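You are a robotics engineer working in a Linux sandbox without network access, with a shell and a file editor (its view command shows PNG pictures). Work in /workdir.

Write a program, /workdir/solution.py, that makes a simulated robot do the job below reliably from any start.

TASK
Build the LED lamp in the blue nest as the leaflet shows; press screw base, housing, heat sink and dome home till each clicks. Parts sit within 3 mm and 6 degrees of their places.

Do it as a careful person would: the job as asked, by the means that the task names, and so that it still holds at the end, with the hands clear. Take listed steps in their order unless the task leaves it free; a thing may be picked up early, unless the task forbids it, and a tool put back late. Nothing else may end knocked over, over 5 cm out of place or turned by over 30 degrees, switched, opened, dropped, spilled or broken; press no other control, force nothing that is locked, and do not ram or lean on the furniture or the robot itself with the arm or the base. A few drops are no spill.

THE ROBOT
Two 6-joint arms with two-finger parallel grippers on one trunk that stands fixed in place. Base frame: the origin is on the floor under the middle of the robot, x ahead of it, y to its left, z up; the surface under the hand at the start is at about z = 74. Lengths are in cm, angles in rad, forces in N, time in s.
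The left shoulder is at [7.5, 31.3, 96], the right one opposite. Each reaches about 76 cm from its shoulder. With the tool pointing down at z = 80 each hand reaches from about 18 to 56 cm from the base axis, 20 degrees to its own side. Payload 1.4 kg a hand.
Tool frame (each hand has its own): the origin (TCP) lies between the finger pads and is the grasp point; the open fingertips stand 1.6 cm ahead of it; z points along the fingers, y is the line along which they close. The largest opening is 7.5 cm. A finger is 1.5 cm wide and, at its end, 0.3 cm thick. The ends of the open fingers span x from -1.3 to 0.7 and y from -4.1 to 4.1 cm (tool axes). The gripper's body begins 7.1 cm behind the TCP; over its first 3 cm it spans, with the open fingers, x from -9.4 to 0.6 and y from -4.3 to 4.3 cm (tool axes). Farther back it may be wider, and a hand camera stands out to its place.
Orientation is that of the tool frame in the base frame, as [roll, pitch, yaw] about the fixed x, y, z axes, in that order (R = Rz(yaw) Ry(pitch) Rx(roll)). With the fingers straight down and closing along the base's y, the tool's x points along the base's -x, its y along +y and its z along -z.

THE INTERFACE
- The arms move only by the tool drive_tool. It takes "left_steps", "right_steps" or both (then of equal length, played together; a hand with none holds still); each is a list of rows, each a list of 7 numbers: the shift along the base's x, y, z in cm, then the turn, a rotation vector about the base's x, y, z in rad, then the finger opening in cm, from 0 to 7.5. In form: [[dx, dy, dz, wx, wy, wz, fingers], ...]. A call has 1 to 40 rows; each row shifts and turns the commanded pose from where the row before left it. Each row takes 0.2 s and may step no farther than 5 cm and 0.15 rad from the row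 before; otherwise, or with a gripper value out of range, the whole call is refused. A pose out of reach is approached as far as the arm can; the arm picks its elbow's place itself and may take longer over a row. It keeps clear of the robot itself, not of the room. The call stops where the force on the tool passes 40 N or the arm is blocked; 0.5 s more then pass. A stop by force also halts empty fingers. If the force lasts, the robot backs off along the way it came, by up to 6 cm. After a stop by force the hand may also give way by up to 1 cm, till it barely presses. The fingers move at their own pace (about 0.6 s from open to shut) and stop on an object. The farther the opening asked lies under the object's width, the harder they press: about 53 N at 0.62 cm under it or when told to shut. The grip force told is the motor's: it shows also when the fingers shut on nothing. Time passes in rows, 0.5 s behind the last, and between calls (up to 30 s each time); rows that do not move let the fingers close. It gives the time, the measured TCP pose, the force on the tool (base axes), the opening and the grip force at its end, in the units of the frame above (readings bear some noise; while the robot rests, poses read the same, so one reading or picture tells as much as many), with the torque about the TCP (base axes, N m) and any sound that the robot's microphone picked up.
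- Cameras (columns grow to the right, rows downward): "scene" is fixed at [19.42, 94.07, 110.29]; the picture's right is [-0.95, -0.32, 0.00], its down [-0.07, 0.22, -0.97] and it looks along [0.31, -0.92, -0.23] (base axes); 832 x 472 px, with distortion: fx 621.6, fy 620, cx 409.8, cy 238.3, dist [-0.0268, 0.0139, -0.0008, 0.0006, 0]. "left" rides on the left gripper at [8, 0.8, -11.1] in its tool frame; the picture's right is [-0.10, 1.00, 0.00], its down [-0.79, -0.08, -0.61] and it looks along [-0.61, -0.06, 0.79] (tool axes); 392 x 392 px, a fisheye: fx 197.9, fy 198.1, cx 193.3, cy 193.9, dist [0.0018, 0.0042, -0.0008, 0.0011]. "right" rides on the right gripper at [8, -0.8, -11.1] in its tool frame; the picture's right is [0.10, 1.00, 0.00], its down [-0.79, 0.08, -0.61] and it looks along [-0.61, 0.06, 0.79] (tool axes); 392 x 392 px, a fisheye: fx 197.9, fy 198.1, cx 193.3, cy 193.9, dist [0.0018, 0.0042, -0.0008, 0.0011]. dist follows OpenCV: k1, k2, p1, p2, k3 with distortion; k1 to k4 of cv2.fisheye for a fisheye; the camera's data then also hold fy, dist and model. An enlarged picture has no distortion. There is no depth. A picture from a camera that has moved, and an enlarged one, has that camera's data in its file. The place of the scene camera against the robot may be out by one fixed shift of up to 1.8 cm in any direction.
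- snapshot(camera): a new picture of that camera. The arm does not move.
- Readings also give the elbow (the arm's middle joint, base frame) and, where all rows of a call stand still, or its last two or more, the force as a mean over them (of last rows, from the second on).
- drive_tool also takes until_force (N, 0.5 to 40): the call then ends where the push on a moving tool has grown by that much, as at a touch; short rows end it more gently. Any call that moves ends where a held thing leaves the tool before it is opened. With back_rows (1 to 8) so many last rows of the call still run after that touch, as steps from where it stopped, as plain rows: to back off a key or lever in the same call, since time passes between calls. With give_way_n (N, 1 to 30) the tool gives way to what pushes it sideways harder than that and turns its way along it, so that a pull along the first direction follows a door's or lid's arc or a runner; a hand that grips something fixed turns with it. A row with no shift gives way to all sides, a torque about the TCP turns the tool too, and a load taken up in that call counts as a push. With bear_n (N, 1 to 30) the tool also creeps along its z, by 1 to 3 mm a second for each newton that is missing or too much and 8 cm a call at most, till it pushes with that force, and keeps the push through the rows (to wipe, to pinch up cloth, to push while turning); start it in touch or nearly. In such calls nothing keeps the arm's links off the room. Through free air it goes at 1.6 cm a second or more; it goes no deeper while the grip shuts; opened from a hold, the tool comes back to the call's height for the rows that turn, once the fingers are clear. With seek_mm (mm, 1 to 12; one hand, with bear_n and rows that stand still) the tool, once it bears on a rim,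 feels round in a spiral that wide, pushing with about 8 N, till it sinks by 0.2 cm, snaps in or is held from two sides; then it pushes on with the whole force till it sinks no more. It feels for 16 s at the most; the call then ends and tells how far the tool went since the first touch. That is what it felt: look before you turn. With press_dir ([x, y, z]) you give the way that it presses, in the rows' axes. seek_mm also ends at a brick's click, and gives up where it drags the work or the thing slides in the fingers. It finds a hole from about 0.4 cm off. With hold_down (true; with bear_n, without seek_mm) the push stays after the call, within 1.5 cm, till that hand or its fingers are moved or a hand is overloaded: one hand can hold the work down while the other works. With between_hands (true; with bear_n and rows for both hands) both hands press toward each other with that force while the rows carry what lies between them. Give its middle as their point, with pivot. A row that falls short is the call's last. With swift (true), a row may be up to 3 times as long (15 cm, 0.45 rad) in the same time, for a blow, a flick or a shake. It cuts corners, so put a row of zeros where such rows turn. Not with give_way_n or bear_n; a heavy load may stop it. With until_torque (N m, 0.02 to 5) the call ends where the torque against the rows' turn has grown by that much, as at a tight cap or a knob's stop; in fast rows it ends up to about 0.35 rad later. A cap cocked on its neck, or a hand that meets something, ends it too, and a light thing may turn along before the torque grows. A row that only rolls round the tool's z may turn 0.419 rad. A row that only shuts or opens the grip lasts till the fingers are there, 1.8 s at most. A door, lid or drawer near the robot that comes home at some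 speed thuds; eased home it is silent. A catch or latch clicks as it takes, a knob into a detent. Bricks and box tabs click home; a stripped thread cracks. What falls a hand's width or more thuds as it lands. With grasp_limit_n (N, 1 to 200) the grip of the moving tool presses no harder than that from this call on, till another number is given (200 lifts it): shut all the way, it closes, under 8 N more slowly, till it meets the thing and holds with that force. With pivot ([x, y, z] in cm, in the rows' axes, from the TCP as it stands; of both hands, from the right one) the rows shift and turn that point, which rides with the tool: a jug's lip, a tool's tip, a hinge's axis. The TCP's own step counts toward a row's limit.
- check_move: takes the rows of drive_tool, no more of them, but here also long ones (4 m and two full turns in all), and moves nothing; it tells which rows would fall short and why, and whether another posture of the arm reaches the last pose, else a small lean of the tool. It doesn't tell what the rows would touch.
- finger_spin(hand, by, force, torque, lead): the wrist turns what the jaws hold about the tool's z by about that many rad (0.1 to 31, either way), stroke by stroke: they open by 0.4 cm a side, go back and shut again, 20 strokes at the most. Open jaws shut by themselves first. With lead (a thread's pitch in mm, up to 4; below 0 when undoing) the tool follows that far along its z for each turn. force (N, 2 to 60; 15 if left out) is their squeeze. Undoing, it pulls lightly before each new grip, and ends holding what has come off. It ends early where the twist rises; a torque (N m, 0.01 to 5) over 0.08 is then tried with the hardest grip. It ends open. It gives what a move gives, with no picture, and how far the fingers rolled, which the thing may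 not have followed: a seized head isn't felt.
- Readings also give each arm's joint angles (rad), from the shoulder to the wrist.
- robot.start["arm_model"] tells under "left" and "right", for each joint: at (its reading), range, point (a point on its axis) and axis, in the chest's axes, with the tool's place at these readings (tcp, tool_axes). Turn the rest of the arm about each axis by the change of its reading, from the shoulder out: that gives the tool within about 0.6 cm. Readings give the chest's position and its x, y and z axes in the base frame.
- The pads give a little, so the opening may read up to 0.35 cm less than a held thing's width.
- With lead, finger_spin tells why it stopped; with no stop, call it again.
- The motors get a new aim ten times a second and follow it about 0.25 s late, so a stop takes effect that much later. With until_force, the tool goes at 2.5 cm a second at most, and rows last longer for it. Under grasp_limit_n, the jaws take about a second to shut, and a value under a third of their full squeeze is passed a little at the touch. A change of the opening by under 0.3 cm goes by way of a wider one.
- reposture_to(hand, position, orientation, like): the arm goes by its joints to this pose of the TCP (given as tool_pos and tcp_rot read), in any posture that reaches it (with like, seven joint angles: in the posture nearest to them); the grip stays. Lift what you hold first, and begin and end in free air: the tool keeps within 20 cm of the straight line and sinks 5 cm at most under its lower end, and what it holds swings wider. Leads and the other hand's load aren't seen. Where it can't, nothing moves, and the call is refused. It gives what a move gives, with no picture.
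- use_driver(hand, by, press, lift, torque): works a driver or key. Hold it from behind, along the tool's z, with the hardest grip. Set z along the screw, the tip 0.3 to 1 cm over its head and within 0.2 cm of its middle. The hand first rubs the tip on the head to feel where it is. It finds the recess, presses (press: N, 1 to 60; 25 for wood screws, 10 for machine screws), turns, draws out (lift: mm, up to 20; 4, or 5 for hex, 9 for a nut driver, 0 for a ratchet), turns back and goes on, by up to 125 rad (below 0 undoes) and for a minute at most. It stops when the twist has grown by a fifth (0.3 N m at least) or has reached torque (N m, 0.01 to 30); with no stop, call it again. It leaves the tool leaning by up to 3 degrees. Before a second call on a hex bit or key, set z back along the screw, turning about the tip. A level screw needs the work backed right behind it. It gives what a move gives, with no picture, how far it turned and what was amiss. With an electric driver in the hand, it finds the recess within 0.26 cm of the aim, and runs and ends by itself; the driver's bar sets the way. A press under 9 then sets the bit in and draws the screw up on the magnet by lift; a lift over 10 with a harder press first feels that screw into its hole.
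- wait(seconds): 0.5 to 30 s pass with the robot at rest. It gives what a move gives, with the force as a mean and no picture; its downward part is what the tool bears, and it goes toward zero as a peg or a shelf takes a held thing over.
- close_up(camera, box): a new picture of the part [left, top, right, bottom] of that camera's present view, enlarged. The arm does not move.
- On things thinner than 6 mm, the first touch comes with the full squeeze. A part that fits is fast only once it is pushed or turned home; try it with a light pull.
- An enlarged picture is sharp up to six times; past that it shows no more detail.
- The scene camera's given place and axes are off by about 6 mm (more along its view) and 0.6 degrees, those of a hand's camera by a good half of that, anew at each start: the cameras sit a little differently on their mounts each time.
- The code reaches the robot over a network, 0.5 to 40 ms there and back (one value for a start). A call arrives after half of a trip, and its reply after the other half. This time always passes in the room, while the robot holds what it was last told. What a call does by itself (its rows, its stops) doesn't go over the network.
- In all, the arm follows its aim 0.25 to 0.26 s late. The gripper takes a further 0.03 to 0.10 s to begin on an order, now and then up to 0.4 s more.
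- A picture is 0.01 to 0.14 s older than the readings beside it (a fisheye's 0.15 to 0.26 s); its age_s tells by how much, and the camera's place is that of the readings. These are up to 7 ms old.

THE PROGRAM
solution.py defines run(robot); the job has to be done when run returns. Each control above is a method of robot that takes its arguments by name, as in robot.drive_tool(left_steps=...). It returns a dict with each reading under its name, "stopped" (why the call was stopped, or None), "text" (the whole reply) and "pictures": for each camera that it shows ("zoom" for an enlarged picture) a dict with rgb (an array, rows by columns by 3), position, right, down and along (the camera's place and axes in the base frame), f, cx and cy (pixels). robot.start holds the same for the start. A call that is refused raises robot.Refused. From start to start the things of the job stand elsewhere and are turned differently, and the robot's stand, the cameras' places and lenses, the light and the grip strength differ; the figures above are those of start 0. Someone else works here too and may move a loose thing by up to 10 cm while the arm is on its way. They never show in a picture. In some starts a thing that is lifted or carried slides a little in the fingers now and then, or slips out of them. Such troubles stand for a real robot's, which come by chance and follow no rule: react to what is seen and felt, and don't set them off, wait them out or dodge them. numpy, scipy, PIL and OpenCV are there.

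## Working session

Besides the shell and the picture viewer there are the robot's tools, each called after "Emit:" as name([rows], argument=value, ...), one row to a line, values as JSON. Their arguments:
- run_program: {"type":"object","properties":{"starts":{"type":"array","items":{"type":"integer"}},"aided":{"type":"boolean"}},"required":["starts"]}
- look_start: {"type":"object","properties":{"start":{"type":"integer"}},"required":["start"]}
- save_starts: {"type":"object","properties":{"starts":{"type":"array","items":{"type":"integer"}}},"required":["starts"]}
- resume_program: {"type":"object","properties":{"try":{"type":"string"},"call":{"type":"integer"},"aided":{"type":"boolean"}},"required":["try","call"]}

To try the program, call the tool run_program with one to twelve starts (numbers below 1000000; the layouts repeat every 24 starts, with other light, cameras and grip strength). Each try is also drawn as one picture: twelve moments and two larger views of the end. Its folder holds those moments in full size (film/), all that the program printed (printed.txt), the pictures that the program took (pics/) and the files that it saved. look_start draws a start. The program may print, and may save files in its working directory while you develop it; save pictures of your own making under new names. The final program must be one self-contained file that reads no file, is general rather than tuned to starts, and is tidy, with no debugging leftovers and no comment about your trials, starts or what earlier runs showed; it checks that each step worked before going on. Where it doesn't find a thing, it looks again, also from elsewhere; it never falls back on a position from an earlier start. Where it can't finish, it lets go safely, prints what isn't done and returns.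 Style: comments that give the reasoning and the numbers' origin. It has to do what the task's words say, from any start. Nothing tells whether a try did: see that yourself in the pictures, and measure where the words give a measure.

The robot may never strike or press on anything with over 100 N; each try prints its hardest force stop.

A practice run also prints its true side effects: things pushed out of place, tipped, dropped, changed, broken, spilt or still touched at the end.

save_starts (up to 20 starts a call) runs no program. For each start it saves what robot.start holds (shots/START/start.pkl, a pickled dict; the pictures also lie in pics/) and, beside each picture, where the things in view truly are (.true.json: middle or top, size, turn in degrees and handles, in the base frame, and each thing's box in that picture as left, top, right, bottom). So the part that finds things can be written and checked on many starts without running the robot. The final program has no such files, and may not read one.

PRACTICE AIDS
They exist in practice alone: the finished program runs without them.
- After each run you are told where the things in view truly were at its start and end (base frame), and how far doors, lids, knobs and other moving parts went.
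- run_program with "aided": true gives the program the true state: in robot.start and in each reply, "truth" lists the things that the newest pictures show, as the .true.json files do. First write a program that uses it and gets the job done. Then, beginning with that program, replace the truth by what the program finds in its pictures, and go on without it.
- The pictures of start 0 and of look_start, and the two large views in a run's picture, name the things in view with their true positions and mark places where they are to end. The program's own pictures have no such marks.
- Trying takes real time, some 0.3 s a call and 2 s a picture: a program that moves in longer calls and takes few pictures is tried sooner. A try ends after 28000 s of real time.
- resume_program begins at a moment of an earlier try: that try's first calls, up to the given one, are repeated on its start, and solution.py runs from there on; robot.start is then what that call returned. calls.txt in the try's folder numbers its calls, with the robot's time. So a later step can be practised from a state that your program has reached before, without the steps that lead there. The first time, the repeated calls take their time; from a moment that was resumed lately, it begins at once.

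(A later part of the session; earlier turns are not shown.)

```bash
cd /workdir/dev; sed -n 280,350p src/6_job.py; grep -v -E "^\S+ +(cu|snap)" ../runs/055_start203/log.txt | head -120 | cut -c1-260
```

```text
            others = [Node(self.track(), part.solids), *self.bench.hands()]
            guesses = along_sight(whole.T, arm.camera, 0.7 * reach, 0.3)
            found = search(view, arm.camera, whole.solids, guesses, others, reach, 0.06)[0]
            arm.camera_is_at(whole.T @ inverse(found) @ arm.camera)
        T, others = self.track(), [whole, *self.bench.hands()]
        if self.sunk():  # a free search would find its few edges anywhere
            return T if self.covered() else self.find_tab(views)
        # The hand's own camera gives a line of sight; the other tells where on it the part is,
        # and in a wide search also how it has swung between the pads.
        for swings in ((0, -0.1, 0.1, -0.2, 0.2), (0,))[reach <= 1:]:
            T = search(views[0], self.arm.camera, part.solids, [T], others, reach, 0.06)[0]
            middle = pose(part.height / 2 * UP)
            guesses = [moved(guess, np.r_[0, 0, 0, swing * self.arm.tool[:3, 1]]) @ inverse(middle)
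                       for swing in swings for guess in along_sight(T @ middle, self.arm.camera, 1.0, 0.125)]
            T = search(views[1], self.watcher.camera, part.solids, guesses, others, 0.1, 0.06)[0]
        return T

    def find_tab(self, views):
        """The driver board tips from side to side in its slot, farther than a fit follows. Try each lean."""
        others = self.bench.hands() + self.bench.scenery(BOARD)

        def score(T):
            return sum(edge_score(view, arm.camera, Node(T, BOARD.solids), others)
                       for view, arm in zip(views, (self.arm, self.watcher)))

        seat = self.bench.seat_of(BOARD)
        T = seat @ spun(heading(inverse(seat) @ self.where[BOARD]))
        for axis in np.eye(3)[[0, 1, 0]]:  # in steps of 0.5 mm at its top
            T = max((T @ pose(axes=turn(0.008 * k * axis)) for k in sorted(range(-6, 7), key=abs)), key=score)
        return max(self.where[BOARD], T, key=score)

    def match(self, reach, least):
        """Fit lamp, part and cameras to a close-up from each hand. The fit is taken only if each
        picture bears out at least this share of the lamp's edges, and of the part's."""
        bench, part, arms = self.bench, self.part, (self.arm, self.watcher)
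        points = np.vstack([apply(self.track(), part.bounds(0.4 + reach)),
                            apply(self.where[NEST], ring(2.9 + reach, NEST.height))])
        views = [arm.close_up(points) for arm in arms]
        lamp = bench.lamp(0.08 if reach else 0.02)
        guess = self.search_both(views, lamp, reach) if reach else self.where[part]
        thing = Node(guess, part.solids, 0.3, np.array([1, 1, part.keyed]) * 0.05, show=not self.covered())
        spreads = [(0.3, 0.012)] * 2 if reach else [(0.15, 0.005), (0.03, 0.0)]
        cameras = [Node(arm.camera, (), *spread) for arm, spread in zip(arms, spreads)]
        fit(list(zip(views, cameras)), [thing, *lamp.values(), *bench.hands()], 0.2 if reach else 0.15)
        matched, seen = np.vstack([thing.tally, cameras[0].tally + cameras[1].tally - thing.tally]).T
        if np.min((matched + 8) / (seen + 8)) < least:  # a handful of points tells nothing
            return False
        for arm, camera in zip(arms, cameras[:2 if reach else 1]):
            arm.camera_is_at(camera.T)
        bench.note_lamp(lamp)
        if seen[:2].sum() < 40:
            self.track()
        else:
            self.where[part] = thing.T
            if self.held is not None:
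                self.held = inverse(self.arm.tool) @ thing.T
        if part is DIODES and self.offset()[2, 3] > part.entry + 0.4:
            self.where[BOARD] = self.find_tab(views)
        return True

    def measure(self, reach=0.0):
        """See the part and the lamp, searching more widely if they are not where expected."""
        # A true fit bears out 0.6 to 0.95 of the edges, one that is 2 mm out under 0.4.
        for reach, least in ((reach, 0.62), (1.0, 0.55), (1.5, 0.5), (0.5, 0.42)):
            if reach > 1:
                for arm in self.bench.arms:
                    self.bench.sight_nest(arm, 3.0)
            if self.match(reach, least):
                return
        raise Trouble(f"the {self.part.name} is not to be made out at the lamp")

[0 321s] RELEASE heat sink
[3 325s] go right [0.39 0.25 0.36] [ 0.58 -0.80 -0.00] [45.26 -4.82 87.60]
[5 327s] sight_nest right True [-0.72 -1.40 -0.55] [-3.48 -1.43  0.01] f1 0.87
[7 327s] NOMATCH 0.4 0.62 f2 54/223 43/214 262/316 253/292
[9 327s] NOMATCH 1.0 0.55 f3 56/222 40/214 287/351 242/287
[10 327s] sight_nest left True [-0.44  0.03 -0.15] [1.81 1.37 0.13] f4 0.92
[11 327s] sight_nest right True [-0.71 -1.39 -0.53] [-3.51 -1.43 -0.02] f5 0.89
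[13 327s] NOMATCH 1.5 0.5 f6 65/197 36/185 289/414 265/386
[15 327s] NOMATCH 0.5 0.42 f7 75/218 57/211 282/336 250/301
[15 327s] TROUBLE the heat sink is not to be made out at the lamp
[17 327s] LOGGER sits_right AttributeError("type object 'S' has no attribute 'off'")
[21 336s] NOMATCH 0.8 0.62 f9 44/222 21/130 103/348 148/299
[23 336s] NOMATCH 1.0 0.55 f10 24/178 24/101 107/481 189/420
[24 336s] sight_nest left True [-0.10  0.21 -0.18] [1.74 1.15 0.61] f11 0.93
[25 336s] sight_nest right True [-1.39 -1.13  0.33] [-2.27  3.51  0.74] f12 0.83
[27 336s] NOMATCH 1.5 0.5 f13 59/219 42/121 214/423 169/341
[29 336s] NOMATCH 0.5 0.42 f14 38/221 42/165 168/333 129/291
[29 336s] TROUBLE the heat sink is not to be made out at the lamp
[31 343s] RELEASE heat sink
[33 346s] go right [0.25 0.51 2.53] [ 0.83 -0.69  0.00] [41.83 -8.27 87.23] t: 346.0|left_tool_pos: [40.06, 8.19, 88.25]|left_tcp_rot: [3.056, 0.619, 2.224]|left_contact_force: [0.3, -0.4, 2.1]|left_ft_torque: [-0.01, 0.21, -0.01]|left_opening: 7.48|left_finge
[35 347s] sight_nest right True [-1.15 -0.79  0.15] [-1.64  3.80 -0.27] f15 0.84
[37 347s] meas [-0.03  0.17] h0.22 rot [0.7, -0.6, 0.0] lead [0.42 0.35 0.62] F [-0.0, -0.0, -4.0] held [3.22 6.43 2.93] o7.48 L0.9 f16 197/212 149/167 273/369 204/306 TRUE [46.0, -5.0] z81.6 tilt0 yaw144.0
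[37 347s] INSPECT heat sink False off[-0.12 -0.12  0.22] rot[ 0.73 -0.56  0.00] [-0.09 -0.02  7.77] lean[-0.27  0.16] yaw0.0 TRUE [46.0, -5.0] z81.6 tilt0 yaw144.0
[41 352s] meas [0.02 0.12] h0.14 rot [0.6, -1.0, 0.0] lead [ 3.58  0.56 -0.01] F [-14.0, -2.0, -3.0] held [2.49 4.06 3.13] o7.02 L1.2 f17 187/207 94/101 250/381 214/251 TRUE [46.0, -4.8] z81.5 tilt2 yaw145.0
[44 354s] meas [0.01 0.16] h0.16 rot [0.5, -1.1, 0.0] lead [ 4.07  0.81 -0.05] F [-7.0, -2.0, -0.0] held [2.47 3.73 3.15] o7.02 L0.9 f18 188/209 72/77 276/383 209/240 TRUE [46.0, -4.8] z81.6 tilt1 yaw145.0
[47 355s] meas [0.01 0.20] h0.20 rot [0.6, -1.2, 0.0] lead [ 4.07  0.93 -0.05] F [-7.0, -3.0, -1.0] held [2.45 3.71 3.14] o7.02 L0.7 f19 185/209 60/72 277/381 204/243 TRUE [46.0, -4.8] z81.6 tilt1 yaw145.0
[50 357s] meas [0.01 0.11] h0.14 rot [0.7, -0.7, 0.0] lead [4.15 0.62 0.08] F [-12.0, -1.0, 0.0] held [2.20 3.75 3.12] o7.02 L0.4 f20 192/208 59/72 284/385 206/243 TRUE [46.0, -5.0] z81.6 tilt0 yaw145.0
[53 358s] meas [0.00 0.10] h0.13 rot [0.6, -0.6, 0.0] lead [4.13 0.62 0.06] F [0.0, -1.0, 2.0] held [2.18 3.72 3.14] o7.02 L0.5 f21 189/209 67/72 298/378 207/249 TRUE [46.0, -5.0] z81.6 tilt0 yaw145.0
[56 360s] meas [0.00 0.11] h0.14 rot [0.6, -0.5, 0.0] lead [4.10 0.62 0.01] F [-3.0, -0.0, 0.0] held [2.19 3.72 3.13] o7.02 L0.6 f22 190/209 62/70 304/383 201/249 TRUE [46.0, -5.0] z81.6 tilt0 yaw145.0
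[59 361s] meas [0.00 0.11] h0.14 rot [0.6, -0.5, 0.0] lead [4.12 0.63 0.00] F [-3.0, -1.0, -0.0] held [2.19 3.71 3.14] o7.02 L0.5 f23 189/209 63/72 309/384 195/248 TRUE [46.0, -5.0] z81.6 tilt0 yaw145.0
[62 362s] meas [0.00 0.10] h0.13 rot [0.6, -0.6, 0.0] lead [ 4.08  0.62 -0.03] F [-4.0, -1.0, -0.0] held [2.19 3.70 3.14] o7.02 L0.5 f24 187/208 66/71 296/385 200/246 TRUE [46.0, -5.0] z81.6 tilt0 yaw145.0
[65 364s] meas [0.00 0.10] h0.13 rot [0.6, -0.6, 0.0] lead [ 4.08  0.62 -0.04] F [-2.0, -0.0, -0.0] held [2.17 3.66 3.14] o7.02 L0.5 f25 192/209 67/72 306/384 204/246 TRUE [46.0, -5.0] z81.6 tilt0 yaw145.0
[68 365s] meas [0.00 0.10] h0.13 rot [0.6, -0.5, 0.0] lead [ 4.06  0.62 -0.06] F [-3.0, -1.0, 1.0] held [2.17 3.66 3.14] o7.02 L0.5 f26 193/209 65/71 309/385 199/245 TRUE [46.0, -5.0] z81.6 tilt0 yaw145.0
[71 367s] meas [0.00 0.10] h0.12 rot [0.5, -0.5, 0.0] lead [ 4.04  0.60 -0.09] F [-2.0, -1.0, 0.0] held [2.17 3.62 3.13] o7.02 L0.5 f27 189/209 67/72 308/384 215/245 TRUE [46.0, -5.0] z81.6 tilt0 yaw145.0
[74 368s] meas [0.00 0.10] h0.13 rot [0.6, -0.5, 0.0] lead [ 4.04  0.63 -0.11] F [-2.0, -1.0, 0.0] held [2.16 3.62 3.14] o7.02 L0.5 f28 188/209 63/69 313/387 210/245 TRUE [46.0, -5.0] z81.6 tilt0 yaw145.0
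[77 370s] meas [0.00 0.10] h0.12 rot [0.6, -0.6, 0.0] lead [ 4.07  0.62 -0.06] F [-3.0, -1.0, -0.0] held [2.16 3.62 3.14] o7.02 L0.5 f29 194/209 66/71 311/387 214/244 TRUE [46.0, -5.0] z81.6 tilt0 yaw145.0
[80 371s] meas [0.00 0.10] h0.13 rot [0.6, -0.5, 0.0] lead [ 4.04  0.63 -0.08] F [-3.0, -1.0, 0.0] held [2.16 3.62 3.14] o7.02 L0.5 f30 192/209 60/69 309/388 200/244 TRUE [46.0, -5.0] z81.6 tilt0 yaw145.0
[83 372s] meas [0.00 0.10] h0.12 rot [0.6, -0.5, 0.0] lead [ 4.07  0.63 -0.06] F [-4.0, -1.0, 0.0] held [2.17 3.61 3.13] o7.02 L0.5 f31 189/208 65/70 299/385 211/244 TRUE [46.0, -5.0] z81.6 tilt0 yaw145.0
[86 374s] meas [0.00 0.11] h0.13 rot [0.6, -0.6, 0.0] lead [ 4.05  0.63 -0.08] F [-4.0, -1.0, -0.0] held [2.16 3.61 3.14] o7.02 L0.5 f32 190/209 61/69 313/388 206/244 TRUE [46.0, -5.0] z81.6 tilt0 yaw145.0
[89 376s] meas [0.00 0.11] h0.14 rot [0.6, -0.5, 0.0] lead [ 4.06  0.64 -0.06] F [-4.0, -1.0, 1.0] held [2.16 3.61 3.14] o7.02 L0.5 f33 189/209 61/70 318/389 200/244 TRUE [46.0, -5.0] z81.6 tilt0 yaw145.0
[92 377s] meas [0.00 0.11] h0.14 rot [0.6, -0.5, 0.0] lead [ 4.06  0.62 -0.07] F [-4.0, -2.0, -0.0] held [2.17 3.60 3.12] o7.02 L0.5 f34 189/208 62/70 310/387 200/244 TRUE [46.0, -5.0] z81.6 tilt0 yaw145.0
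[95 378s] meas [-0.00  0.13] h0.15 rot [0.5, -0.5, 0.0] lead [ 4.03  0.64 -0.08] F [-4.0, -0.0, -0.0] held [2.18 3.60 3.12] o7.02 L0.5 f35 188/209 65/71 305/380 201/251 TRUE [46.0, -5.0] z81.6 tilt0 yaw145.0
[98 380s] meas [-0.00  0.11] h0.14 rot [0.6, -0.5, 0.0] lead [ 4.05  0.64 -0.08] F [-2.0, -1.0, 0.0] held [2.17 3.60 3.13] o7.02 L0.5 f36 195/208 64/69 307/386 192/243 TRUE [46.0, -5.0] z81.6 tilt0 yaw145.0
[101 381s] meas [0.00 0.10] h0.13 rot [0.6, -0.5, 0.0] lead [ 4.05  0.63 -0.12] F [-5.0, -0.0, -1.0] held [2.17 3.60 3.13] o7.02 L0.5 f37 197/208 64/70 312/392 212/251 TRUE [46.0, -5.0] z81.6 tilt0 yaw145.0
[104 383s] meas [-0.00  0.14] h0.15 rot [0.4, -0.5, 0.0] lead [ 4.05  0.63 -0.12] F [-3.0, -1.0, 0.0] held [2.18 3.58 3.11] o7.02 L0.4 f38 194/208 65/69 311/383 208/251 TRUE [46.0, -5.0] z81.6 tilt0 yaw145.0
[104 383s] TROUBLE the fingers do not come to the heat sink
[106 387s] RELEASE heat sink
[108 390s] go right [0.17 1.25 1.41] [ 3.53 -0.12  0.23] [43.65 -7.84 88.04]
[109 390s] sight_nest right True [-1.02 -1.10  0.02] [-1.91  3.53  0.47] f39 0.93
[111 390s] meas [-0.01  0.09] h0.13 rot [0.5, -0.5, 0.0] lead [0.35 0.26 0.75] F [-1.0, -1.0, -7.0] held [4.60 3.94 3.96] o7.02 L0.6 f40 188/216 128/139 296/391 204/262 TRUE [46.0, -5.0] z81.6 tilt0 yaw145.0
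[111 390s] INSPECT heat sink False off[-0.07 -0.05  0.13] rot[ 0.49 -0.52  0.00] [-0.05  0.01  7.68] lean[-0.27  0.06] yaw-0.0 TRUE [46.0, -5.0] z81.6 tilt0 yaw145.0
[115 394s] meas [-0.02  0.07] h0.11 rot [0.4, -0.6, 0.0] lead [ 2.13  1.44 -0.56] F [-10.0, -5.0, -3.0] held [3.25 2.31 3.97] o7.02 L0.6 f41 195/216 124/125 298/386 239/269 TRUE [46.0, -5.0] z81.6 tilt0 yaw145.0
[118 396s] meas [-0.02  0.08] h0.12 rot [0.5, -0.7, 0.0] lead [ 2.35  1.14 -0.42] F [9.0, -2.0, -0.0] held [2.92 1.77 3.94] o7.02 L0.6 f42 194/216 122/124 317/402 231/270 TRUE [46.0, -5.0] z81.6 tilt0 yaw145.0
[121 397s] meas [-0.02  0.09] h0.14 rot [0.6, -0.7, 0.0] lead [ 2.56  1.00 -0.76] F [-18.0, -6.0, -3.0] held [2.48 1.93 3.83] o7.02 L0.7 f43 193/215 115/117 322/400 220/265 TRUE [46.0, -5.0] z81.6 tilt0 yaw145.0
[124 399s] meas [-0.02  0.10] h0.14 rot [0.5, -0.7, 0.0] lead [ 2.40  0.93 -0.96] F [-1.0, -3.0, 0.0] held [2.33 1.72 3.81] o7.02 L0.6 f44 196/214 109/112 322/398 213/252 TRUE [46.0, -5.0] z81.6 tilt0 yaw145.0
[127 400s] meas [-0.02  0.09] h0.13 rot [0.6, -0.7, 0.0] lead [ 2.48  0.86 -1.00] F [-5.0, -3.0, -0.0] held [2.32 1.76 3.81] o7.02 L0.6 f45 194/214 111/113 317/399 215/253 TRUE [46.0, -5.0] z81.6 tilt0 yaw145.0
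[130 402s] meas [-0.02  0.08] h0.13 rot [0.6, -0.7, 0.0] lead [ 2.40  0.81 -1.02] F [-7.0, -3.0, -1.0] held [2.19 1.79 3.77] o7.02 L0.6 f46 194/214 101/102 320/400 216/246 TRUE [46.0, -5.0] z81.6 tilt0 yaw145.0
[133 403s] meas [-0.02  0.07] h0.11 rot [0.6, -0.7, 0.0] lead [ 2.43  0.76 -1.06] F [-6.0, -4.0, -1.0] held [2.18 1.79 3.76] o7.02 L0.5 f47 194/214 101/103 311/396 224/248 TRUE [46.0, -5.0] z81.6 tilt0 yaw145.0
[136 405s] meas [-0.02  0.09] h0.13 rot [0.6, -0.7, 0.0] lead [ 2.45  0.87 -1.08] F [-8.0, -4.0, -1.0] held [2.18 1.83 3.76] o7.02 L0.6 f48 193/214 101/103 318/393 216/248 TRUE [46.0, -5.0] z81.6 tilt0 yaw145.0
[139 406s] meas [-0.02  0.10] h0.13 rot [0.6, -0.7, 0.0] lead [ 2.44  0.77 -1.19] F [-3.0, -3.0, 0.0] held [2.17 1.82 3.74] o7.02 L0.6 f49 190/213 103/105 307/389 218/247 TRUE [46.0, -5.0] z81.6 tilt0 yaw145.0
[142 408s] meas [-0.02  0.08] h0.12 rot [0.6, -0.7, 0.0] lead [ 2.47  0.87 -1.22] F [-6.0, -4.0, -1.0] held [2.16 1.82 3.75] o7.02 L0.6 f50 192/213 103/104 313/392 219/246 TRUE [46.0, -5.0] z81.6 tilt0 yaw145.0
[145 409s] meas [-0.01  0.11] h0.14 rot [0.6, -0.7, 0.0] lead [ 2.45  0.75 -1.29] F [-3.0, -3.0, 0.0] held [2.15 1.82 3.73] o7.02 L0.6 f51 194/213 100/101 309/390 201/242 TRUE [46.0, -5.0] z81.6 tilt0 yaw145.0
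[148 411s] meas [-0.01  0.11] h0.14 rot [0.6, -0.7, 0.0] lead [ 2.45  0.84 -1.37] F [-6.0, -4.0, 0.0] held [2.13 1.81 3.72] o7.02 L0.6 f52 195/213 99/101 307/392 212/244 TRUE [46.0, -5.0] z81.6 tilt0 yaw145.0
[151 412s] meas [-0.02  0.09] h0.13 rot [0.6, -0.8, 0.0] lead [ 2.43  0.68 -1.27] F [5.0, -1.0, 2.0] held [1.88 1.80 3.66] o7.02 L0.6 f53 194/211 89/93 311/397 206/235 TRUE [46.0, -5.0] z81.6 tilt0 yaw145.0
[154 414s] meas [-0.01  0.11] h0.13 rot [0.6, -0.7, 0.0] lead [ 2.39  0.54 -1.30] F [6.0, -1.0, 3.0] held [1.73 1.81 3.56] o7.02 L0.6 f54 192/209 82/85 313/390 209/234 TRUE [46.0, -5.0] z81.6 tilt0 yaw145.0
[157 415s] meas [-0.01  0.12] h0.14 rot [0.6, -0.7, 0.0] lead [ 2.38  0.32 -1.28] F [-5.0, -2.0, 0.0] held [1.69 1.80 3.57] o7.02 L0.6 f55 196/209 79/84 309/391 204/236 TRUE [46.0, -5.0] z81.6 tilt0 yaw145.0
[160 417s] meas [-0.01  0.10] h0.12 rot [0.5, -0.7, 0.0] lead [ 2.39  0.15 -1.21] F [1.0, -2.0, 1.0] held [1.51 1.85 3.47] o7.02 L0.6 f56 188/206 83/87 311/389 214/236 TRUE [46.0, -5.0] z81.6 tilt0 yaw145.0
[163 418s] meas [-0.01  0.12] h0.13 rot [0.4, -0.8, 0.0] lead [ 2.32  0.61 -1.17] F [-11.0, -4.0, -0.0] held [1.49 1.73 3.45] o7.02 L0.7 f57 190/205 81/85 306/390 215/237 TRUE [46.0, -5.0] z81.6 tilt0 yaw145.0
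[166 420s] meas [-0.01  0.14] h0.16 rot [0.4, -0.7, 0.0] lead [ 2.39  0.23 -1.21] F [-7.0, -3.0, -0.0] held [1.50 1.74 3.44] o7.02 L0.5 f58 192/207 81/85 311/391 194/237 TRUE [46.0, -5.0] z81.6 tilt0 yaw145.0
[169 421s] meas [-0.01  0.13] h0.14 rot [0.4, -0.8, 0.0] lead [ 2.39  0.48 -1.21] F [-5.0, -3.0, 1.0] held [1.50 1.74 3.47] o7.02 L0.6 f59 190/205 80/85 307/387 205/238 TRUE [46.0, -5.0] z81.6 tilt0 yaw145.0
[172 422s] meas [-0.01  0.11] h0.13 rot [0.4, -0.8, 0.0] lead [ 2.31  0.22 -1.23] F [-2.0, -2.0, 1.0] held [1.49 1.74 3.46] o7.02 L0.5 f60 194/206 76/80 308/390 205/235 TRUE [46.0, -5.0] z81.6 tilt0 yaw145.0
[175 424s] meas [-0.01  0.11] h0.13 rot [0.4, -0.9, 0.0] lead [ 2.37  0.40 -1.25] F [-9.0, -4.0, -3.0] held [1.48 1.73 3.48] o7.02 L0.5 f61 195/206 76/80 308/388 210/235 TRUE [46.0, -5.0] z81.6 tilt0 yaw145.0
[178 425s] meas [-0.01  0.12] h0.14 rot [0.3, -1.0, 0.0] lead [ 2.32  0.24 -1.25] F [-3.0, -3.0, 1.0] held [1.48 1.73 3.46] o7.02 L0.6 f62 190/206 81/84 302/390 208/237 TRUE [46.0, -5.0] z81.6 tilt0 yaw145.0
[178 425s] TROUBLE the fingers do not come to the heat sink
[180 429s] RELEASE heat sink
[182 432s] go right [-0.11  1.33  0.76] [ 3.20 -0.10  0.46] [44.65 -6.26 88.37]
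[183 432s] sight_nest right True [-0.90 -1.40 -0.11] [-2.02  3.09  0.73] f63 0.84
[185 432s] meas [0.00 0.11] h0.13 rot [0.3, -0.7, 0.0] lead [0.11 0.40 0.75] F [-4.0, -4.0, -12.0] held [4.01 2.01 4.93] o7.02 L0.8 f64 202/218 200/210 297/381 249/327 TRUE [46.0, -5.0] z81.6 tilt0 yaw145.0
[185 432s] INSPECT heat sink False off[-0.09 -0.06  0.13] rot[ 0.32 -0.75  0.00] [-0.02 -0.03  7.68] lean[-0.15  0.17] yaw-0.0 TRUE [46.0, -5.0] z81.6 tilt0 yaw145.0
[189 436s] meas [0.00 0.12] h0.15 rot [0.3, -0.6, 0.0] lead [ 0.87  1.02 -0.80] F [-9.0, -5.0, -2.0] held [2.72 1.01 4.76] o7.02 L0.5 f65 200/216 200/211 307/381 239/331 TRUE [46.0, -5.0] z81.6 tilt0 yaw145.0
[192 437s] meas [0.01 0.13] h0.15 rot [0.3, -0.7, 0.0] lead [ 1.12  0.57 -0.33] F [-7.0, -5.0, -4.0] held [2.15 0.68 4.60] o7.02 L0.5 f66 202/217 200/211 299/386 244/328 TRUE [46.0, -5.0] z81.6 tilt0 yaw145.0
[195 439s] meas [0.01 0.15] h0.18 rot [0.2, -0.6, 0.0] lead [ 1.16  0.40 -0.52] F [2.0, -4.0, -1.0] held [1.81 0.55 4.38] o7.02 L0.4 f67 204/215 196/207 297/382 235/331 TRUE [46.0, -5.0] z81.6 tilt0 yaw145.0
[198 440s] meas [0.00 0.12] h0.13 rot [0.3, -0.9, 0.0] lead [ 1.14  0.21 -0.79] F [-10.0, -4.0, -2.0] held [1.43 0.52 4.21] o7.02 L0.6 f68 204/215 162/171 289/378 263/316 TRUE [46.0, -5.0] z81.6 tilt0 yaw145.0
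[201 442s] meas [0.00 0.13] h0.15 rot [0.2, -0.8, 0.0] lead [ 1.25  0.09 -1.07] F [-15.0, -6.0, -4.0] held [1.74 0.60 4.36] o7.02 L0.6 f69 208/215 164/172 293/381 250/313 TRUE [46.0, -5.0] z81.6 tilt0 yaw145.0
[204 443s] meas [0.00 0.12] h0.14 rot [0.3, -0.9, 0.0] lead [ 1.17 -0.13 -1.14] F [0.0, -3.0, 1.0] held [1.55 0.43 4.22] o7.02 L0.6 f70 200/214 156/168 288/380 269/323 TRUE [46.0, -5.0] z81.6 tilt0 yaw145.0
[207 445s] meas [0.00 0.12] h0.13 rot [0.2, -0.9, 0.0] lead [ 1.19 -0.00 -1.16] F [-2.0, -4.0, -1.0] held [1.54 0.43 4.22] o7.02 L0.6 f71 204/214 154/164 292/374 268/318 TRUE [46.0, -5.0] z81.6 tilt0 yaw145.0
[210 446s] meas [0.00 0.12] h0.14 rot [0.3, -0.9, 0.0] lead [ 1.22 -0.10 -1.26] F [-10.0, -5.0, -2.0] held [1.54 0.60 4.22] o7.02 L0.6 f72 203/214 153/161 297/382 272/317 TRUE [46.0, -5.0] z81.6 tilt0 yaw145.0
[213 448s] meas [0.00 0.12] h0.13 rot [0.3, -0.9, 0.0] lead [ 1.19 -0.05 -1.19] F [1.0, -3.0, 1.0] held [1.41 0.46 4.16] o7.02 L0.6 f73 203/214 143/154 288/370 260/309 TRUE [46.0, -5.0] z81.6 tilt0 yaw145.0
[216 449s] meas [-0.00  0.11] h0.13 rot [0.3, -0.9, 0.0] lead [ 1.38 -0.15 -1.10] F [-6.0, -4.0, -1.0] held [1.39 0.66 4.13] o7.02 L0.6 f74 204/214 143/151 290/372 255/305 TRUE [46.0, -5.0] z81.6 tilt0 yaw145.0
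[219 451s] meas [0.00 0.13] h0.14 rot [0.3, -0.8, 0.0] lead [ 1.25 -0.13 -1.15] F [1.0, -3.0, -1.0] held [1.38 0.64 4.13] o7.02 L0.6 f75 206/214 147/154 295/377 261/307 TRUE [46.0, -5.0] z81.6 tilt0 yaw145.0
[222 452s] meas [0.00 0.12] h0.13 rot [0.3, -0.9, 0.0] lead [ 1.39 -0.12 -1.12] F [-4.0, -3.0, -0.0] held [1.38 0.69 4.09] o7.02 L0.6 f76 202/214 144/154 290/373 262/307 TRUE [46.0, -5.0] z81.6 tilt0 yaw145.0
[225 454s] meas [0.00 0.13] h0.14 rot [0.3, -0.9, 0.0] lead [ 1.27 -0.14 -1.13] F [-7.0, -3.0, -2.0] held [1.37 0.70 4.08] o7.02 L0.6 f77 204/214 147/154 292/374 257/306 TRUE [46.0, -5.0] z81.6 tilt0 yaw145.0
[228 455s] meas [0.00 0.13] h0.14 rot [0.3, -0.9, 0.0] lead [ 1.39 -0.14 -1.16] F [-6.0, -3.0, -2.0] held [1.36 0.72 4.11] o7.02 L0.6 f78 207/214 147/154 287/376 256/307 TRUE [46.0, -5.0] z81.6 tilt0 yaw145.0
[231 457s] meas [0.00 0.12] h0.13 rot [0.3, -0.9, 0.0] lead [ 1.24 -0.24 -1.10] F [-4.0, -3.0, -0.0] held [1.13 0.59 3.98] o7.02 L0.6 f79 204/214 143/151 289/370 261/305 TRUE [46.0, -5.0] z81.6 tilt0 yaw145.0
[234 458s] meas [0.00 0.12] h0.14 rot [0.3, -0.9, 0.0] lead [ 1.22 -0.28 -1.34] F [-3.0, -4.0, 1.0] held [1.11 0.60 3.99] o7.02 L0.6 f80 202/214 143/151 293/378 258/301 TRUE [46.0, -5.0] z81.6 tilt0 yaw145.0
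[237 460s] meas [0.01 0.14] h0.14 rot [0.3, -0.9, 0.0] lead [ 1.21 -0.50 -1.41] F [2.0, -2.0, 1.0] held [1.14 0.67 4.01] o7.02 L0.6 f81 203/214 142/151 286/374 259/300 TRUE [46.0, -5.0] z81.6 tilt0 yaw145.0
[240 461s] meas [0.00 0.12] h0.14 rot [0.3, -0.9, 0.0] lead [ 1.24 -0.59 -1.47] F [-3.0, -3.0, 0.0] held [1.24 0.73 4.03] o7.02 L0.6 f82 206/214 142/148 285/376 246/287 TRUE [46.0, -5.0] z81.6 tilt0 yaw145.0
[243 463s] meas [0.00 0.12] h0.14 rot [0.3, -0.9, 0.0] lead [ 1.19 -0.59 -1.58] F [-6.0, -3.0, -0.0] held [1.21 0.74 4.02] o7.02 L0.6 f83 205/214 139/144 289/370 246/285 TRUE [46.0, -5.0] z81.6 tilt0 yaw145.0
[246 464s] meas [0.01 0.12] h0.13 rot [0.3, -0.9, 0.0] lead [ 1.02 -0.55 -1.45] F [5.0, -1.0, 0.0] held [1.04 0.57 3.81] o7.02 L0.6 f84 204/214 130/136 291/372 245/278 TRUE [46.0, -5.0] z81.6 tilt0 yaw145.0
[249 466s] meas [0.00 0.13] h0.13 rot [0.2, -0.9, 0.0] lead [ 0.84 -0.64 -1.49] F [-5.0, -3.0, 0.0] held [0.94 0.47 3.64] o7.02 L0.6 f85 204/214 132/138 285/369 245/279 TRUE [46.0, -5.0] z81.6 tilt0 yaw145.0
[252 467s] meas [0.01 0.13] h0.14 rot [0.2, -0.9, 0.0] lead [ 0.81 -0.78 -1.51] F [-7.0, -3.0, 1.0] held [0.91 0.57 3.64] o7.02 L0.6 f86 206/214 133/138 283/367 248/282 TRUE [46.0, -5.0] z81.6 tilt0 yaw145.0
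[252 467s] TROUBLE the fingers do not come to the heat sink
[254 471s] RELEASE heat sink
[256 473s] go right [0.02 1.01 1.13] [ 3.48 -0.59  0.26] [45.12 -4.79 88.08]
[257 473s] sight_nest right True [-0.88 -1.45 -0.26] [-2.76  3.14  0.59] f87 0.81
[259 473s] meas [0.01 0.13] h0.16 rot [0.2, -0.6, 0.0] lead [0.23 0.33 0.75] F [9.0, -1.0, -7.0] held [2.95 1.03 5.15] o7.02 L0.5 f88 207/217 197/212 289/362 242/329 TRUE [46.0, -5.0] z81.6 tilt0 yaw145.0
[259 473s] INSPECT heat sink False off[-0.11 -0.06  0.16] rot[ 0.21 -0.56  0.00] [-0.06 -0.05  7.70] lean[-0.26  0.20] yaw-0.0 TRUE [46.0, -5.0] z81.6 tilt0 yaw145.0
[263 477s] meas [0.01 0.12] h0.14 rot [0.3, -0.7, 0.0] lead [0.47 0.06 0.12] F [2.0, -2.0, -4.0] held [1.88 0.34 4.80] o7.02 L0.6 f89 208/217 197/212 290/372 261/325 TRUE [46.0, -5.0] z81.6 tilt0 yaw145.0
[266 479s] meas [0.01 0.11] h0.12 rot [0.3, -0.8, 0.0] lead [ 0.51  0.19 -0.57] F [1.0, -3.0, -2.0] held [1.77 0.01 4.77] o7.02 L0.5 f90 207/217 196/212 290/373 272/324 TRUE [46.0, -5.0] z81.6 tilt0 yaw145.0
[269 480s] meas [0.02 0.13] h0.15 rot [0.3, -0.7, 0.0] lead [ 0.46  0.03 -1.09] F [2.0, -3.0, -2.0] held [ 1.66 -0.12  4.76] o7.02 L0.4 f91 208/217 198/212 300/384 242/325 TRUE [46.0, -5.0] z81.6 tilt0 yaw145.0
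[272 482s] meas [0.02 0.15] h0.16 rot [0.2, -0.6, 0.0] lead [ 0.26 -0.65 -1.63] F [7.0, -0.0, 2.0] held [ 1.40 -0.15  4.63] o7.02 L0.4 f92 206/216 196/212 292/386 242/324 TRUE [46.0, -5.0] z81.6 tilt0 yaw145.0
[275 484s] meas [0.03 0.16] h0.15 rot [0.2, -0.8, 0.0] lead [-0.26 -0.93 -2.35] F [-0.0, -2.0, 1.0] held [ 0.36 -0.49  3.69] o7.02 L0.6 f93 207/213 192/206 288/362 268/322 TRUE [46.0, -5.0] z81.6 tilt0 yaw145.0
[278 485s] meas [0.03 0.18] h0.16 rot [0.3, -0.9, 0.0] lead [-0.40 -1.51 -1.84] F [-7.0, -2.0, -2.0] held [ 0.17 -0.37  3.32] o7.02 L0.6 f94 208/212 193/201 284/368 262/324 TRUE [46.0, -5.0] z81.6 tilt0 yaw145.0
[281 487s] meas [0.03 0.17] h0.15 rot [0.3, -0.9, 0.0] lead [-0.32 -1.48 -1.57] F [-2.0, -2.0, -0.0] held [ 0.14 -0.32  3.35] o7.02 L0.6 f95 209/212 190/200 280/361 272/325 TRUE [46.0, -5.0] z81.6 tilt0 yaw145.0
[284 488s] meas [0.03 0.18] h0.15 rot [0.3, -0.9, 0.0] lead [-0.21 -1.52 -1.51] F [6.0, -0.0, -0.0] held [ 0.18 -0.17  3.30] o7.02 L0.6 f96 205/213 189/199 279/366 276/326 TRUE [46.0, -5.0] z81.6 tilt0 yaw145.0
[287 490s] meas [0.03 0.19] h0.16 rot [0.3, -0.8, 0.0] lead [-0.07 -1.48 -1.54] F [-4.0, -2.0, -0.0] held [ 0.33 -0.10  3.37] o7.02 L0.6 f97 207/212 188/198 288/362 263/327 TRUE [46.0, -5.0] z81.6 tilt0 yaw145.0
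[290 491s] meas [0.03 0.18] h0.15 rot [0.3, -0.8, 0.0] lead [-0.03 -1.41 -1.47] F [-4.0, -0.0, -0.0] held [ 0.31 -0.10  3.33] o7.02 L0.7 f98 209/213 186/197 287/359 272/327 TRUE [46.0, -5.0] z81.6 tilt0 yaw145.0
[293 493s] meas [0.03 0.18] h0.16 rot [0.2, -0.8, 0.0] lead [-0.22 -1.44 -1.40] F [-12.0, -3.0, -1.0] held [ 0.34 -0.22  3.29] o7.02 L0.6 f99 207/212 183/195 285/361 267/329 TRUE [46.0, -5.0] z81.6 tilt0 yaw145.0
[296 494s] meas [0.03 0.18] h0.15 rot [0.2, -0.8, 0.0] lead [-0.17 -1.41 -1.39] F [-6.0, -1.0, -2.0] held [ 0.32 -0.23  3.29] o7.02 L0.6 f100 207/212 183/195 278/360 277/329 TRUE [46.0, -5.0] z81.6 tilt0 yaw145.0
[299 496s] meas [0.03 0.18] h0.16 rot [0.2, -0.8, 0.0] lead [-0.16 -1.36 -1.45] F [-7.0, -2.0, -1.0] held [ 0.34 -0.07  3.29] o7.02 L0.6 f101 205/212 185/194 277/360 280/329 TRUE [46.0, -5.0] z81.6 tilt0 yaw145.0
```

```bash
cd /workdir/dev; cat src/3_arm.py; cat debug.py
```

```text
# ---------------------------------------------------------------- the arms


class Trouble(Exception):
    """A step did not work out; it may be tried again."""


@contextmanager
def reported():
    """Print a trouble and go on."""
    try:
        yield
    except Trouble as trouble:
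        print(f"Trouble: {trouble}.")


def tool_axes(yaw, tilt):
    """Fingers down, then tipped forward by tilt, then turned to face along yaw."""
    return turn(yaw * UP) @ turn((0, -tilt, 0)) @ np.diag([-1.0, 1.0, -1.0])


def facing(tool):
    return wrapped(heading(tool) + np.pi)


def beyond(step, shift, angle):
    """What of a step lies outside these bounds."""
    bounds = np.r_[np.ones(3) * shift, np.ones(3) * angle]
    return step - np.clip(step, -bounds, bounds)


class Arm:
    """One arm: its kinematics, its commanded pose, and how far its readings are out."""

    def __init__(self, robot, side, readings, hear):
        self.robot, self.side, self.readings, self.hear = robot, side, readings, hear
        self.sign = 1 if side == "left" else -1
        model = robot.start["arm_model"][side]
        chest = pose(readings["chest position"], np.array(readings["chest axes"]).T)
        self.real = real = np.linalg.norm(model["axis"], axis=1) > 0.5  # the model lists one joint too many
        self.zero, self.limits = np.array(model["at"])[real], np.array(model["range"])[real]
        self.pivots = apply(chest, model["point"])[real]
        self.hinges = unit(np.array(model["axis"])[real] @ chest[:3, :3].T)
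        axes = Rotation.from_matrix(np.array(model["tool_axes"]).T).as_matrix()
        self.tool_at_zero = chest @ pose(model["tcp"], axes)
        self.lens = View(robot.start["pictures"][side])
        self.mount = inverse(self.read) @ self.lens.read
        self.drift = np.zeros(6)  # from the pose that is read to the true one
        self.drift_at_nest = np.zeros(6)
        self.aim = self.read
        self.fingers = min(self.opening, 7.5)

    @property
    def read(self):
        axes = Rotation.from_euler("xyz", self.readings[self.side + "_tcp_rot"]).as_matrix()
        return pose(self.readings[self.side + "_tool_pos"], axes)

    @property
    def tool(self):
        return moved(self.read, self.drift)

    @property
    def camera(self):
        return self.tool @ self.mount

    @property
    def opening(self):
        return float(self.readings[self.side + "_opening"])

    @property
    def lead(self):
        """How far the command lies beyond the tool: each cm presses with about 4 N."""
        return difference(self.aim, self.read)

    def hand(self):
        return Node(self.tool, hand_solids(self.opening), show=False)

    def camera_is_at(self, T):
        self.drift = difference(T @ inverse(self.mount), self.read)

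    def bearing(self, place):
        return np.arctan2(*(place - self.pivots[0])[1::-1])

    def stretch(self, place):
        return np.linalg.norm((place - self.pivots[0])[:2])

    def _forward(self, angles):
        T, hinges, pivots = np.eye(4), [], []
        for hinge, pivot, angle in zip(self.hinges, self.pivots, angles - self.zero):
            hinges.append(T[:3, :3] @ hinge)
            pivots.append(apply(T, pivot))
            R = turn(hinge * angle)
            T = T @ pose(pivot - R @ pivot, R)
        T = T @ self.tool_at_zero
        return T, np.c_[np.cross(hinges, T[:3, 3] - pivots), hinges].T

    def jacobian(self):
        return self._forward(np.array(self.readings[self.side + "_joint angles"])[self.real])[1]

    def reaches(self, T, margin=0.1):
        """Whether the tool gets to this pose with margin rad to spare in every joint."""
        goal = moved(T, -self.drift)
        low, high = self.limits[:, 0] + margin, self.limits[:, 1] - margin
        low[2] += 0.2 + 2 * margin  # a nearly straight elbow leaves no reach for corrections
        angles = np.array([-self.sign * self.bearing(T[:3, 3]), 0.6, 1.6, 0.5, 1.57, 0])
        scale = np.array([1, 1, 1, 20, 20, 20])  # a turn counts as at the hand's length
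        for _ in range(30):
            now, jacobian = self._forward(angles)
            error, jacobian = difference(goal, now) * scale, jacobian * scale[:, None]
            if np.linalg.norm(error) < 0.02:
                return True
            step = np.linalg.solve(jacobian.T @ jacobian + np.eye(6), jacobian.T @ error)
            angles = np.clip(angles + step * min(1, 0.5 / np.abs(step).max()), low, high)
        return False

    def _call(self, control, **arguments):
        try:
            reply = getattr(self.robot, control)(**arguments)
        except self.robot.Refused as refusal:
            raise Trouble(f"{control} was refused: {refusal}") from refusal
        for sound in str(reply.get("heard") or "").replace(",", " ").split():
            self.hear(sound)
        return reply

    def order(self, rows):
        """Add rows of a step and a finger opening to the command; gives them as drive_tool takes them."""
        steps = [[float(value) for value in row] for row in rows]
        self.fingers = steps[-1][6]
        for row in steps:
            self.aim = moved(self.aim, np.array(row[:6]))
        return {self.side + "_steps": steps}

    def drive(self, rows, **options):
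        """Play such rows; gives the robot's reply."""
        reply = self._call("drive_tool", **self.order(rows), **options)
        self.readings.update(reply)
        if reply["stopped"]:  # the robot then takes up its command where it stands
            self.aim = self.read
        time.sleep(0.25)  # pictures are this much older than the readings
        return reply

    def step(self, step, pace=2.5, **options):
        """Shift and turn the command, by pace cm a row, easing in and out of long moves."""
        length = max(np.linalg.norm(step[:3]) / pace, np.linalg.norm(step[3:]) / 0.12)
        shares = np.ones(int(np.clip(np.ceil(length), 1, 36)))
        if length > 1 and pace > 1:
            shares = np.r_[0.25, 0.6, shares[1:], 0.6, 0.25]
        return self.drive([np.r_[step * s, self.fingers] for s in shares / shares.sum()], **options)

    def go(self, T, pace=2.5):
        """Move straight through free air to a true pose."""
        reply = self.step(difference(moved(T, -self.drift), self.aim), pace)
        if reply["stopped"]:
            raise Trouble(f"the {self.side} arm was stopped: {reply['stopped']}")
        if np.linalg.norm(self.lead[:3]) > 3:  # the robot has kept it clear of its other arm
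            self.aim = self.read
            raise Trouble(f"the {self.side} arm fell short")
        # The robot may shorten a command unasked. Friction explains a lead of only this much.
        self.aim = moved(self.aim, -beyond(self.lead, (0.4, 0.4, 0.75), 0.03))

    def relax(self, lift=0.0):
        """Take the command back to the tool, so that nothing springs away when it comes free."""
        self.step(beyond(-self.lead, 0.15, 0.01) + np.r_[lift * UP, 0, 0, 0], 0.5)

    def set_fingers(self, opening, rows=3, **options):
        widths = np.linspace(self.opening, min(opening, 7.5), rows + 1)[1:]
        return self.drive([np.r_[np.zeros(6), np.clip(w, 0, 7.5)] for w in widths], **options)

    def open_wide(self):
        if self.opening < 7:
            self.set_fingers(7.5)

    def snapshot(self):
        return View(self._call("snapshot", camera=self.side)["pictures"][self.side])

    def close_up(self, points):
        """A close-up that holds these points, enlarged no more than the six times that are sharp."""
        seen = apply(inverse(self.camera), points)
        pixels = np.clip(self.lens.pixels(seen), 0, self.lens.size)
        low, high = pixels.min(axis=0), pixels.max(axis=0)
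        # A close-up is flat, so away from the lens's axis a smaller box fills it.
        least = self.lens.size / 12 * max(unit(seen.mean(axis=0))[2], 0.5)
        half = np.maximum((high - low) / 2, least)
        middle = np.clip((low + high) / 2, half, self.lens.size - half)
        box = [int(round(v)) for v in np.r_[middle - half, middle + half]]
        return View(self._call("close_up", camera=self.side, box=box)["pictures"]["zoom"])


class Steering:
    """Turns a seen error into a step that also takes up the joints' friction and play."""

    # Half of each joint's dead band, measured with the cameras against the nest.
    SLACK = np.array([5.5, 7.0, 2.0, 1.0, 3.0, 3.0]) / 1000

    def __init__(self, arm):
        self.arm = arm
        self.lead = difference(arm.aim, arm.tool)
        self.taken = np.linalg.solve(arm.jacobian(), arm.lead)

    def toward(self, goal, pace=0.5):
        """Take one step toward this true pose of the tool."""
        jacobian, lead = self.arm.jacobian(), difference(self.arm.aim, self.arm.tool)
        self.taken = np.clip(self.taken + np.linalg.solve(jacobian, lead - self.lead), -self.SLACK, self.SLACK)
        self.lead = lead
        error = difference(goal, self.arm.tool)
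        turns = np.linalg.solve(jacobian, error)
        # The wrist moves in jerks of 0.01 rad, so smaller turns are left undone.
        turns[3:] *= np.abs(turns[3:]) > 0.012
        turns[:3] = np.linalg.solve(jacobian[:3, :3], error[:3] - jacobian[:3, 3:] @ turns[3:])
        turns[:3] *= np.abs(turns[:3]) > 0.0005  # a quarter of a millimetre at the tool
        turns[2] -= np.clip(0.4 * turns[2], -0.001, 0.001)  # the elbow overshoots small steps
        way = np.sign(turns)
        turns += way * np.maximum(0.9 * self.SLACK - way * self.taken, 0)
        # Friction alone takes up to 0.5 cm sideways; more would only wind up against a wall.
        wound = beyond(self.arm.lead, 0.5, 0.05) * (1, 1, 0, 1, 1, 1)
        self.arm.step(jacobian @ turns - wound, pace)
"""Practice wrapper: logs what lamp.py does to log.txt and its fits to fits.pkl."""
import lamp, pickle, time, traceback, copy, numpy as np, functools, os
from lamp import *
np.set_printoptions(precision=2,suppress=True,linewidth=200,floatmode='fixed')
class S: n=0; truth={}; t0=time.time(); job=None; depth=0; nfit=0; t=0; out=None; fits=None; npic=0
def log(*a):
    print(f'[{S.n} {S.t:.0f}s]',*a,file=S.out,flush=True)
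def lean(T): return np.arccos(np.clip(T[2,2],-1,1))
def deg(x): return np.degrees(x)
def ps(T): return f'{T[:3,3]} lean{deg(T[:2,2])} yaw{deg(heading(T)):.1f}'
def tr(k):
    t=S.truth.get(k.name)
    return f"TRUE {t['centre'][:2]} z{t['foot_top_z'][0]} tilt{t['tilt']} yaw{t['yaw']}" if t else ''
class Proxy:
    def __init__(s,r): s.r=r; s.start=r.start; s.Refused=r.Refused; s.note(r.start)
    def note(s,rep):
        for t in rep.get('truth') or []: S.truth[t['name']]=t
        S.t=rep.get('t',S.t)
        for p in (rep.get('pictures') or {}).values():
            S.npic+=1; p['id']=S.npic
            cv2.imwrite(f'v/{S.npic}.jpg',np.asarray(p['rgb'])[:,:,::-1],[cv2.IMWRITE_JPEG_QUALITY,95,cv2.IMWRITE_JPEG_SAMPLING_FACTOR,cv2.IMWRITE_JPEG_SAMPLING_FACTOR_444])
    def __getattr__(s,n):
        def f(**kw):
            rep=getattr(s.r,n)(**kw); S.n+=1; s.note(rep)
            if n in('close_up','snapshot'):
                if 'heard' in rep or 'heard' in rep['text']: log('REPLY',n,None,rep['text'])
            else:
                ex=[l for l in rep['text'].split('\n') if not l.startswith(('t:','left','right','chest','stops so'))]
                if ex or rep['stopped']: log('REPLY',n,rep['stopped'],ex,[k for k in rep if not k.startswith(('t','left','right','chest','pict','stopped'))])
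            return rep
        return f
def wrap(obj,name,after=None,before=None):
    if not hasattr(obj,name): return
    f=getattr(obj,name)
    @functools.wraps(f)
    def g(*a,**k):
        try:
            if before: before(*a)
        except Exception as e: log('LOGGER',name,repr(e))
        r=f(*a,**k)
        try:
            if after: after(r,*a)
        except Exception as e: log('LOGGER',name,repr(e))
        return r
    setattr(obj,name,g)
def light(v):
    w=copy.copy(v); w.rgb=None; w.__dict__.pop('fields',None); return w
def install():
    def vinit(r,v,p): v.id=p.get('id')
    wrap(View,'__init__',vinit)
    def afit(r,shots,things,*a,**k):
        S.nfit+=1; pickle.dump((S.nfit,S.n,[(light(v),c) for v,c in shots],things,a,dict(S.truth)),S.fits); S.fits.flush()
        S.q=' '.join(f'{t.quality:.2f}' for t in things if t.show)
        if len(shots)==2: S.q=' '.join(f'{m:.0f}/{n:.0f}' for m,n in np.vstack([things[0].tally,shots[0][1].tally+shots[1][1].tally-things[0].tally]))
    wrap(lamp,'fit',afit)
    J=Bench
    def bgo(a,*x): S.go=True
    def astep(r,a,*x):
        if getattr(S,'go',0): S.go=False; log('go',a.side,a.lead[:3],deg(a.lead[3:]),a.read[:3,3],*([r['text'][:300].replace('\n','|'),r['text'][-200:].replace('\n','|')] if np.linalg.norm(a.lead[:3])>2 else []))
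    wrap(Arm,'go',None,bgo); wrap(Arm,'step',astep)
    wrap(Trouble,'__init__',lambda r,s,*a:log('TROUBLE',*a))
    wrap(J,'calibrate_mount',lambda r,j,a:log('mount',a.side,r,a.mount[:3,3],f'f{S.nfit}',S.q))
    wrap(J,'sight_nest',lambda r,j,a,*x:log('sight_nest',a.side,r,a.drift[:3],deg(a.drift[3:]),f'f{S.nfit}',S.q))
    wrap(J,'find_nest',lambda r,j,a,*x:log('find_nest',a.side,r,a.drift[:3],deg(a.drift[3:]),ps(j.where[NEST]) if r else '',f'f{S.nfit}',S.q))
    S.rec=[]
    wrap(lamp,'recognise',lambda r,k,*a,**kw:S.rec.append(f'{k.name.split()[0][:3]}{k.name.split()[-1][:2]}:{r[0]:.2f}/{r[1][2,3]:.1f}'))
    wrap(J,'identify',lambda r,j,a,s,*x:log('identify',s[:2],f'{r[0]:.2f}',r[1].name,r[2][:3,3],tr(r[1]) if r[0]>.5 else '',f'f{S.nfit}',*S.rec),lambda *a:S.rec.clear())
    wrap(J,'find_holder',lambda r,j,a,*x:log('holder',S.rec[-1],ps(j.where[HOLDER]) if HOLDER in j.where else None,tr(HOLDER),f'f{S.nfit}'))
    wrap(Step,'sight',lambda r,j,*x:log('sight',S.rec[-1],ps(j.where[j.part]),'tool',j.arm.tool[:3,3],tr(j.part),f'f{S.nfit}'))
    def arib(r,v,c,s,h):
        b=RIB_TURNS[r.argmax()]; riv=r[np.abs(wrapped(RIB_TURNS-b,np.pi))>.25].max(); d=unit(c[:3,3]-s[:3,3]-4.4*UP)
        log(f'ribs v{v.id} yaw {deg(wrapped(b+heading(s),np.pi)):.0f} ev {r.max():.2f} rival {riv:.2f} elev {deg(np.arcsin(d[2])):.0f}',tr(SLEEVE))
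    wrap(lamp,'rib_evidence',arib)
    wrap(Step,'plan',lambda r,j,*x,**k:log('PLAN',j.part.name,j.arm.side,f'yaw {deg(facing(j.where[j.part]@j.grip)):.0f} tilt {180-deg(lean(j.grip)):.0f} endyaw {deg(facing(j.bench.seat_of(j.part)@spun(j.end)@j.grip)):.0f}'))
    def ames(r,j,*x,**k):
        a,p,b=j.arm,j.part,j.bench
        o=j.offset(); B=turn(a.bearing(a.tool[:3,3])*UP)
        log('meas',(b.seat_of(p)[:3,:3]@(o[:3,3]*(1,1,0))@B)[:2],f'h{o[2,3]:.2f}','rot',deg(turn_vector(o[:3,:3])).round(1).tolist(),'lead',(a.aim-a.read)[:3,3]@B,'F',(np.array(a.readings[a.side+'_contact_force'])@B).round(0).tolist(),'held',(inverse(a.tool)@j.where[p])[:3,3],f'o{a.opening:.2f}',f'L{deg(lean(j.where[BASE])):.1f}',f'f{S.nfit}',S.q,tr(p))
    wrap(Step,'measure',ames)
    wrap(Step,'match',lambda r,j,*x:r or log('NOMATCH',*x,f'f{S.nfit}',S.q))
    wrap(Step,'pick',lambda r,j,*a:log('PICKED',j.part.name,j.arm.opening,j.arm.readings[j.arm.side+'_finger_force']))
    wrap(Step,'release',None,lambda j:log('RELEASE',j.part.name))
    def aset(r,j,*x): S.off=j.offset()
    wrap(Step,'measure',aset)
    def ains(r,j):
        o,p=S.off,j.part; log(f'INSPECT {p.name} {r} off{o[:3,3]} rot{deg(turn_vector(o[:3,:3]))} {ps(inverse(j.where[NEST])@j.where[p])} {tr(p)}')
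        with open('state.pkl','ab') as f: pickle.dump((S.n,p.name,{k.name:v for k,v in j.where.items()},[(x.mount,x.drift,x.aim,x.fingers,x.drift_at_nest) for x in j.bench.arms],[k.name for k in j.bench.caught]),f)
    wrap(Step,'sits_right',ains)
    wrap(Pinch,'run',lambda r,j:log('PRESSED',[] if BASE in j.bench.caught else 'no',tr(HOUSING)),lambda j:log('PRESS',tr(HOUSING)))
    wrap(Pinch,'bear_down',lambda r,j:log('BORNE'),lambda j:log('BEAR',j.yaw))
    wrap(Pinch,'sight',lambda r,j,a:log('tip',a.side[0],r,'lead',a.lead[:3],np.round(a.readings[a.side+'_contact_force']).tolist(),tr(HOUSING)))
    wrap(J,'lamp_stands',lambda r,j,a:log('STANDS',a.side,r,f'f{S.nfit}',S.rec[-1].split(':')[1]))
    wrap(Step,'take',lambda r,j:log('TOOK',j.part.name,np.array(j.grip_error()),j.arm.opening))
    wrap(Step,'reach_round',lambda r,j:log('ROUND',j.part.name,np.array(j.grip_error())))
    wrap(J,'__init__',lambda r,j,*a:setattr(S,'job',j))
def run(robot,mode):
    os.makedirs('v',exist_ok=True); cv2.setNumThreads(1)
    S.out=open('log.txt','w'); S.fits=open('fits.pkl','wb'); install(); S.t0=time.time(); c0=time.process_time()
    pickle.dump(dict(robot.start),open('start.pkl','wb')); P=Proxy(robot)
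    try:
        if mode=='full': lamp.run(P)
        else:
            import exps; getattr(exps,mode)(P)
    except Exception:
        log(traceback.format_exc()); print(traceback.format_exc().strip().split('\n')[-1][:200])
        for c in ('scene','left','right'): P.snapshot(camera=c)
        P.wait(seconds=3); P.snapshot(camera='scene'); log('END',S.truth)
    print(f'real {time.time()-S.t0:.0f}s cpu {time.process_time()-c0:.0f}s done {len(S.job.done) if S.job else 0} ')
```

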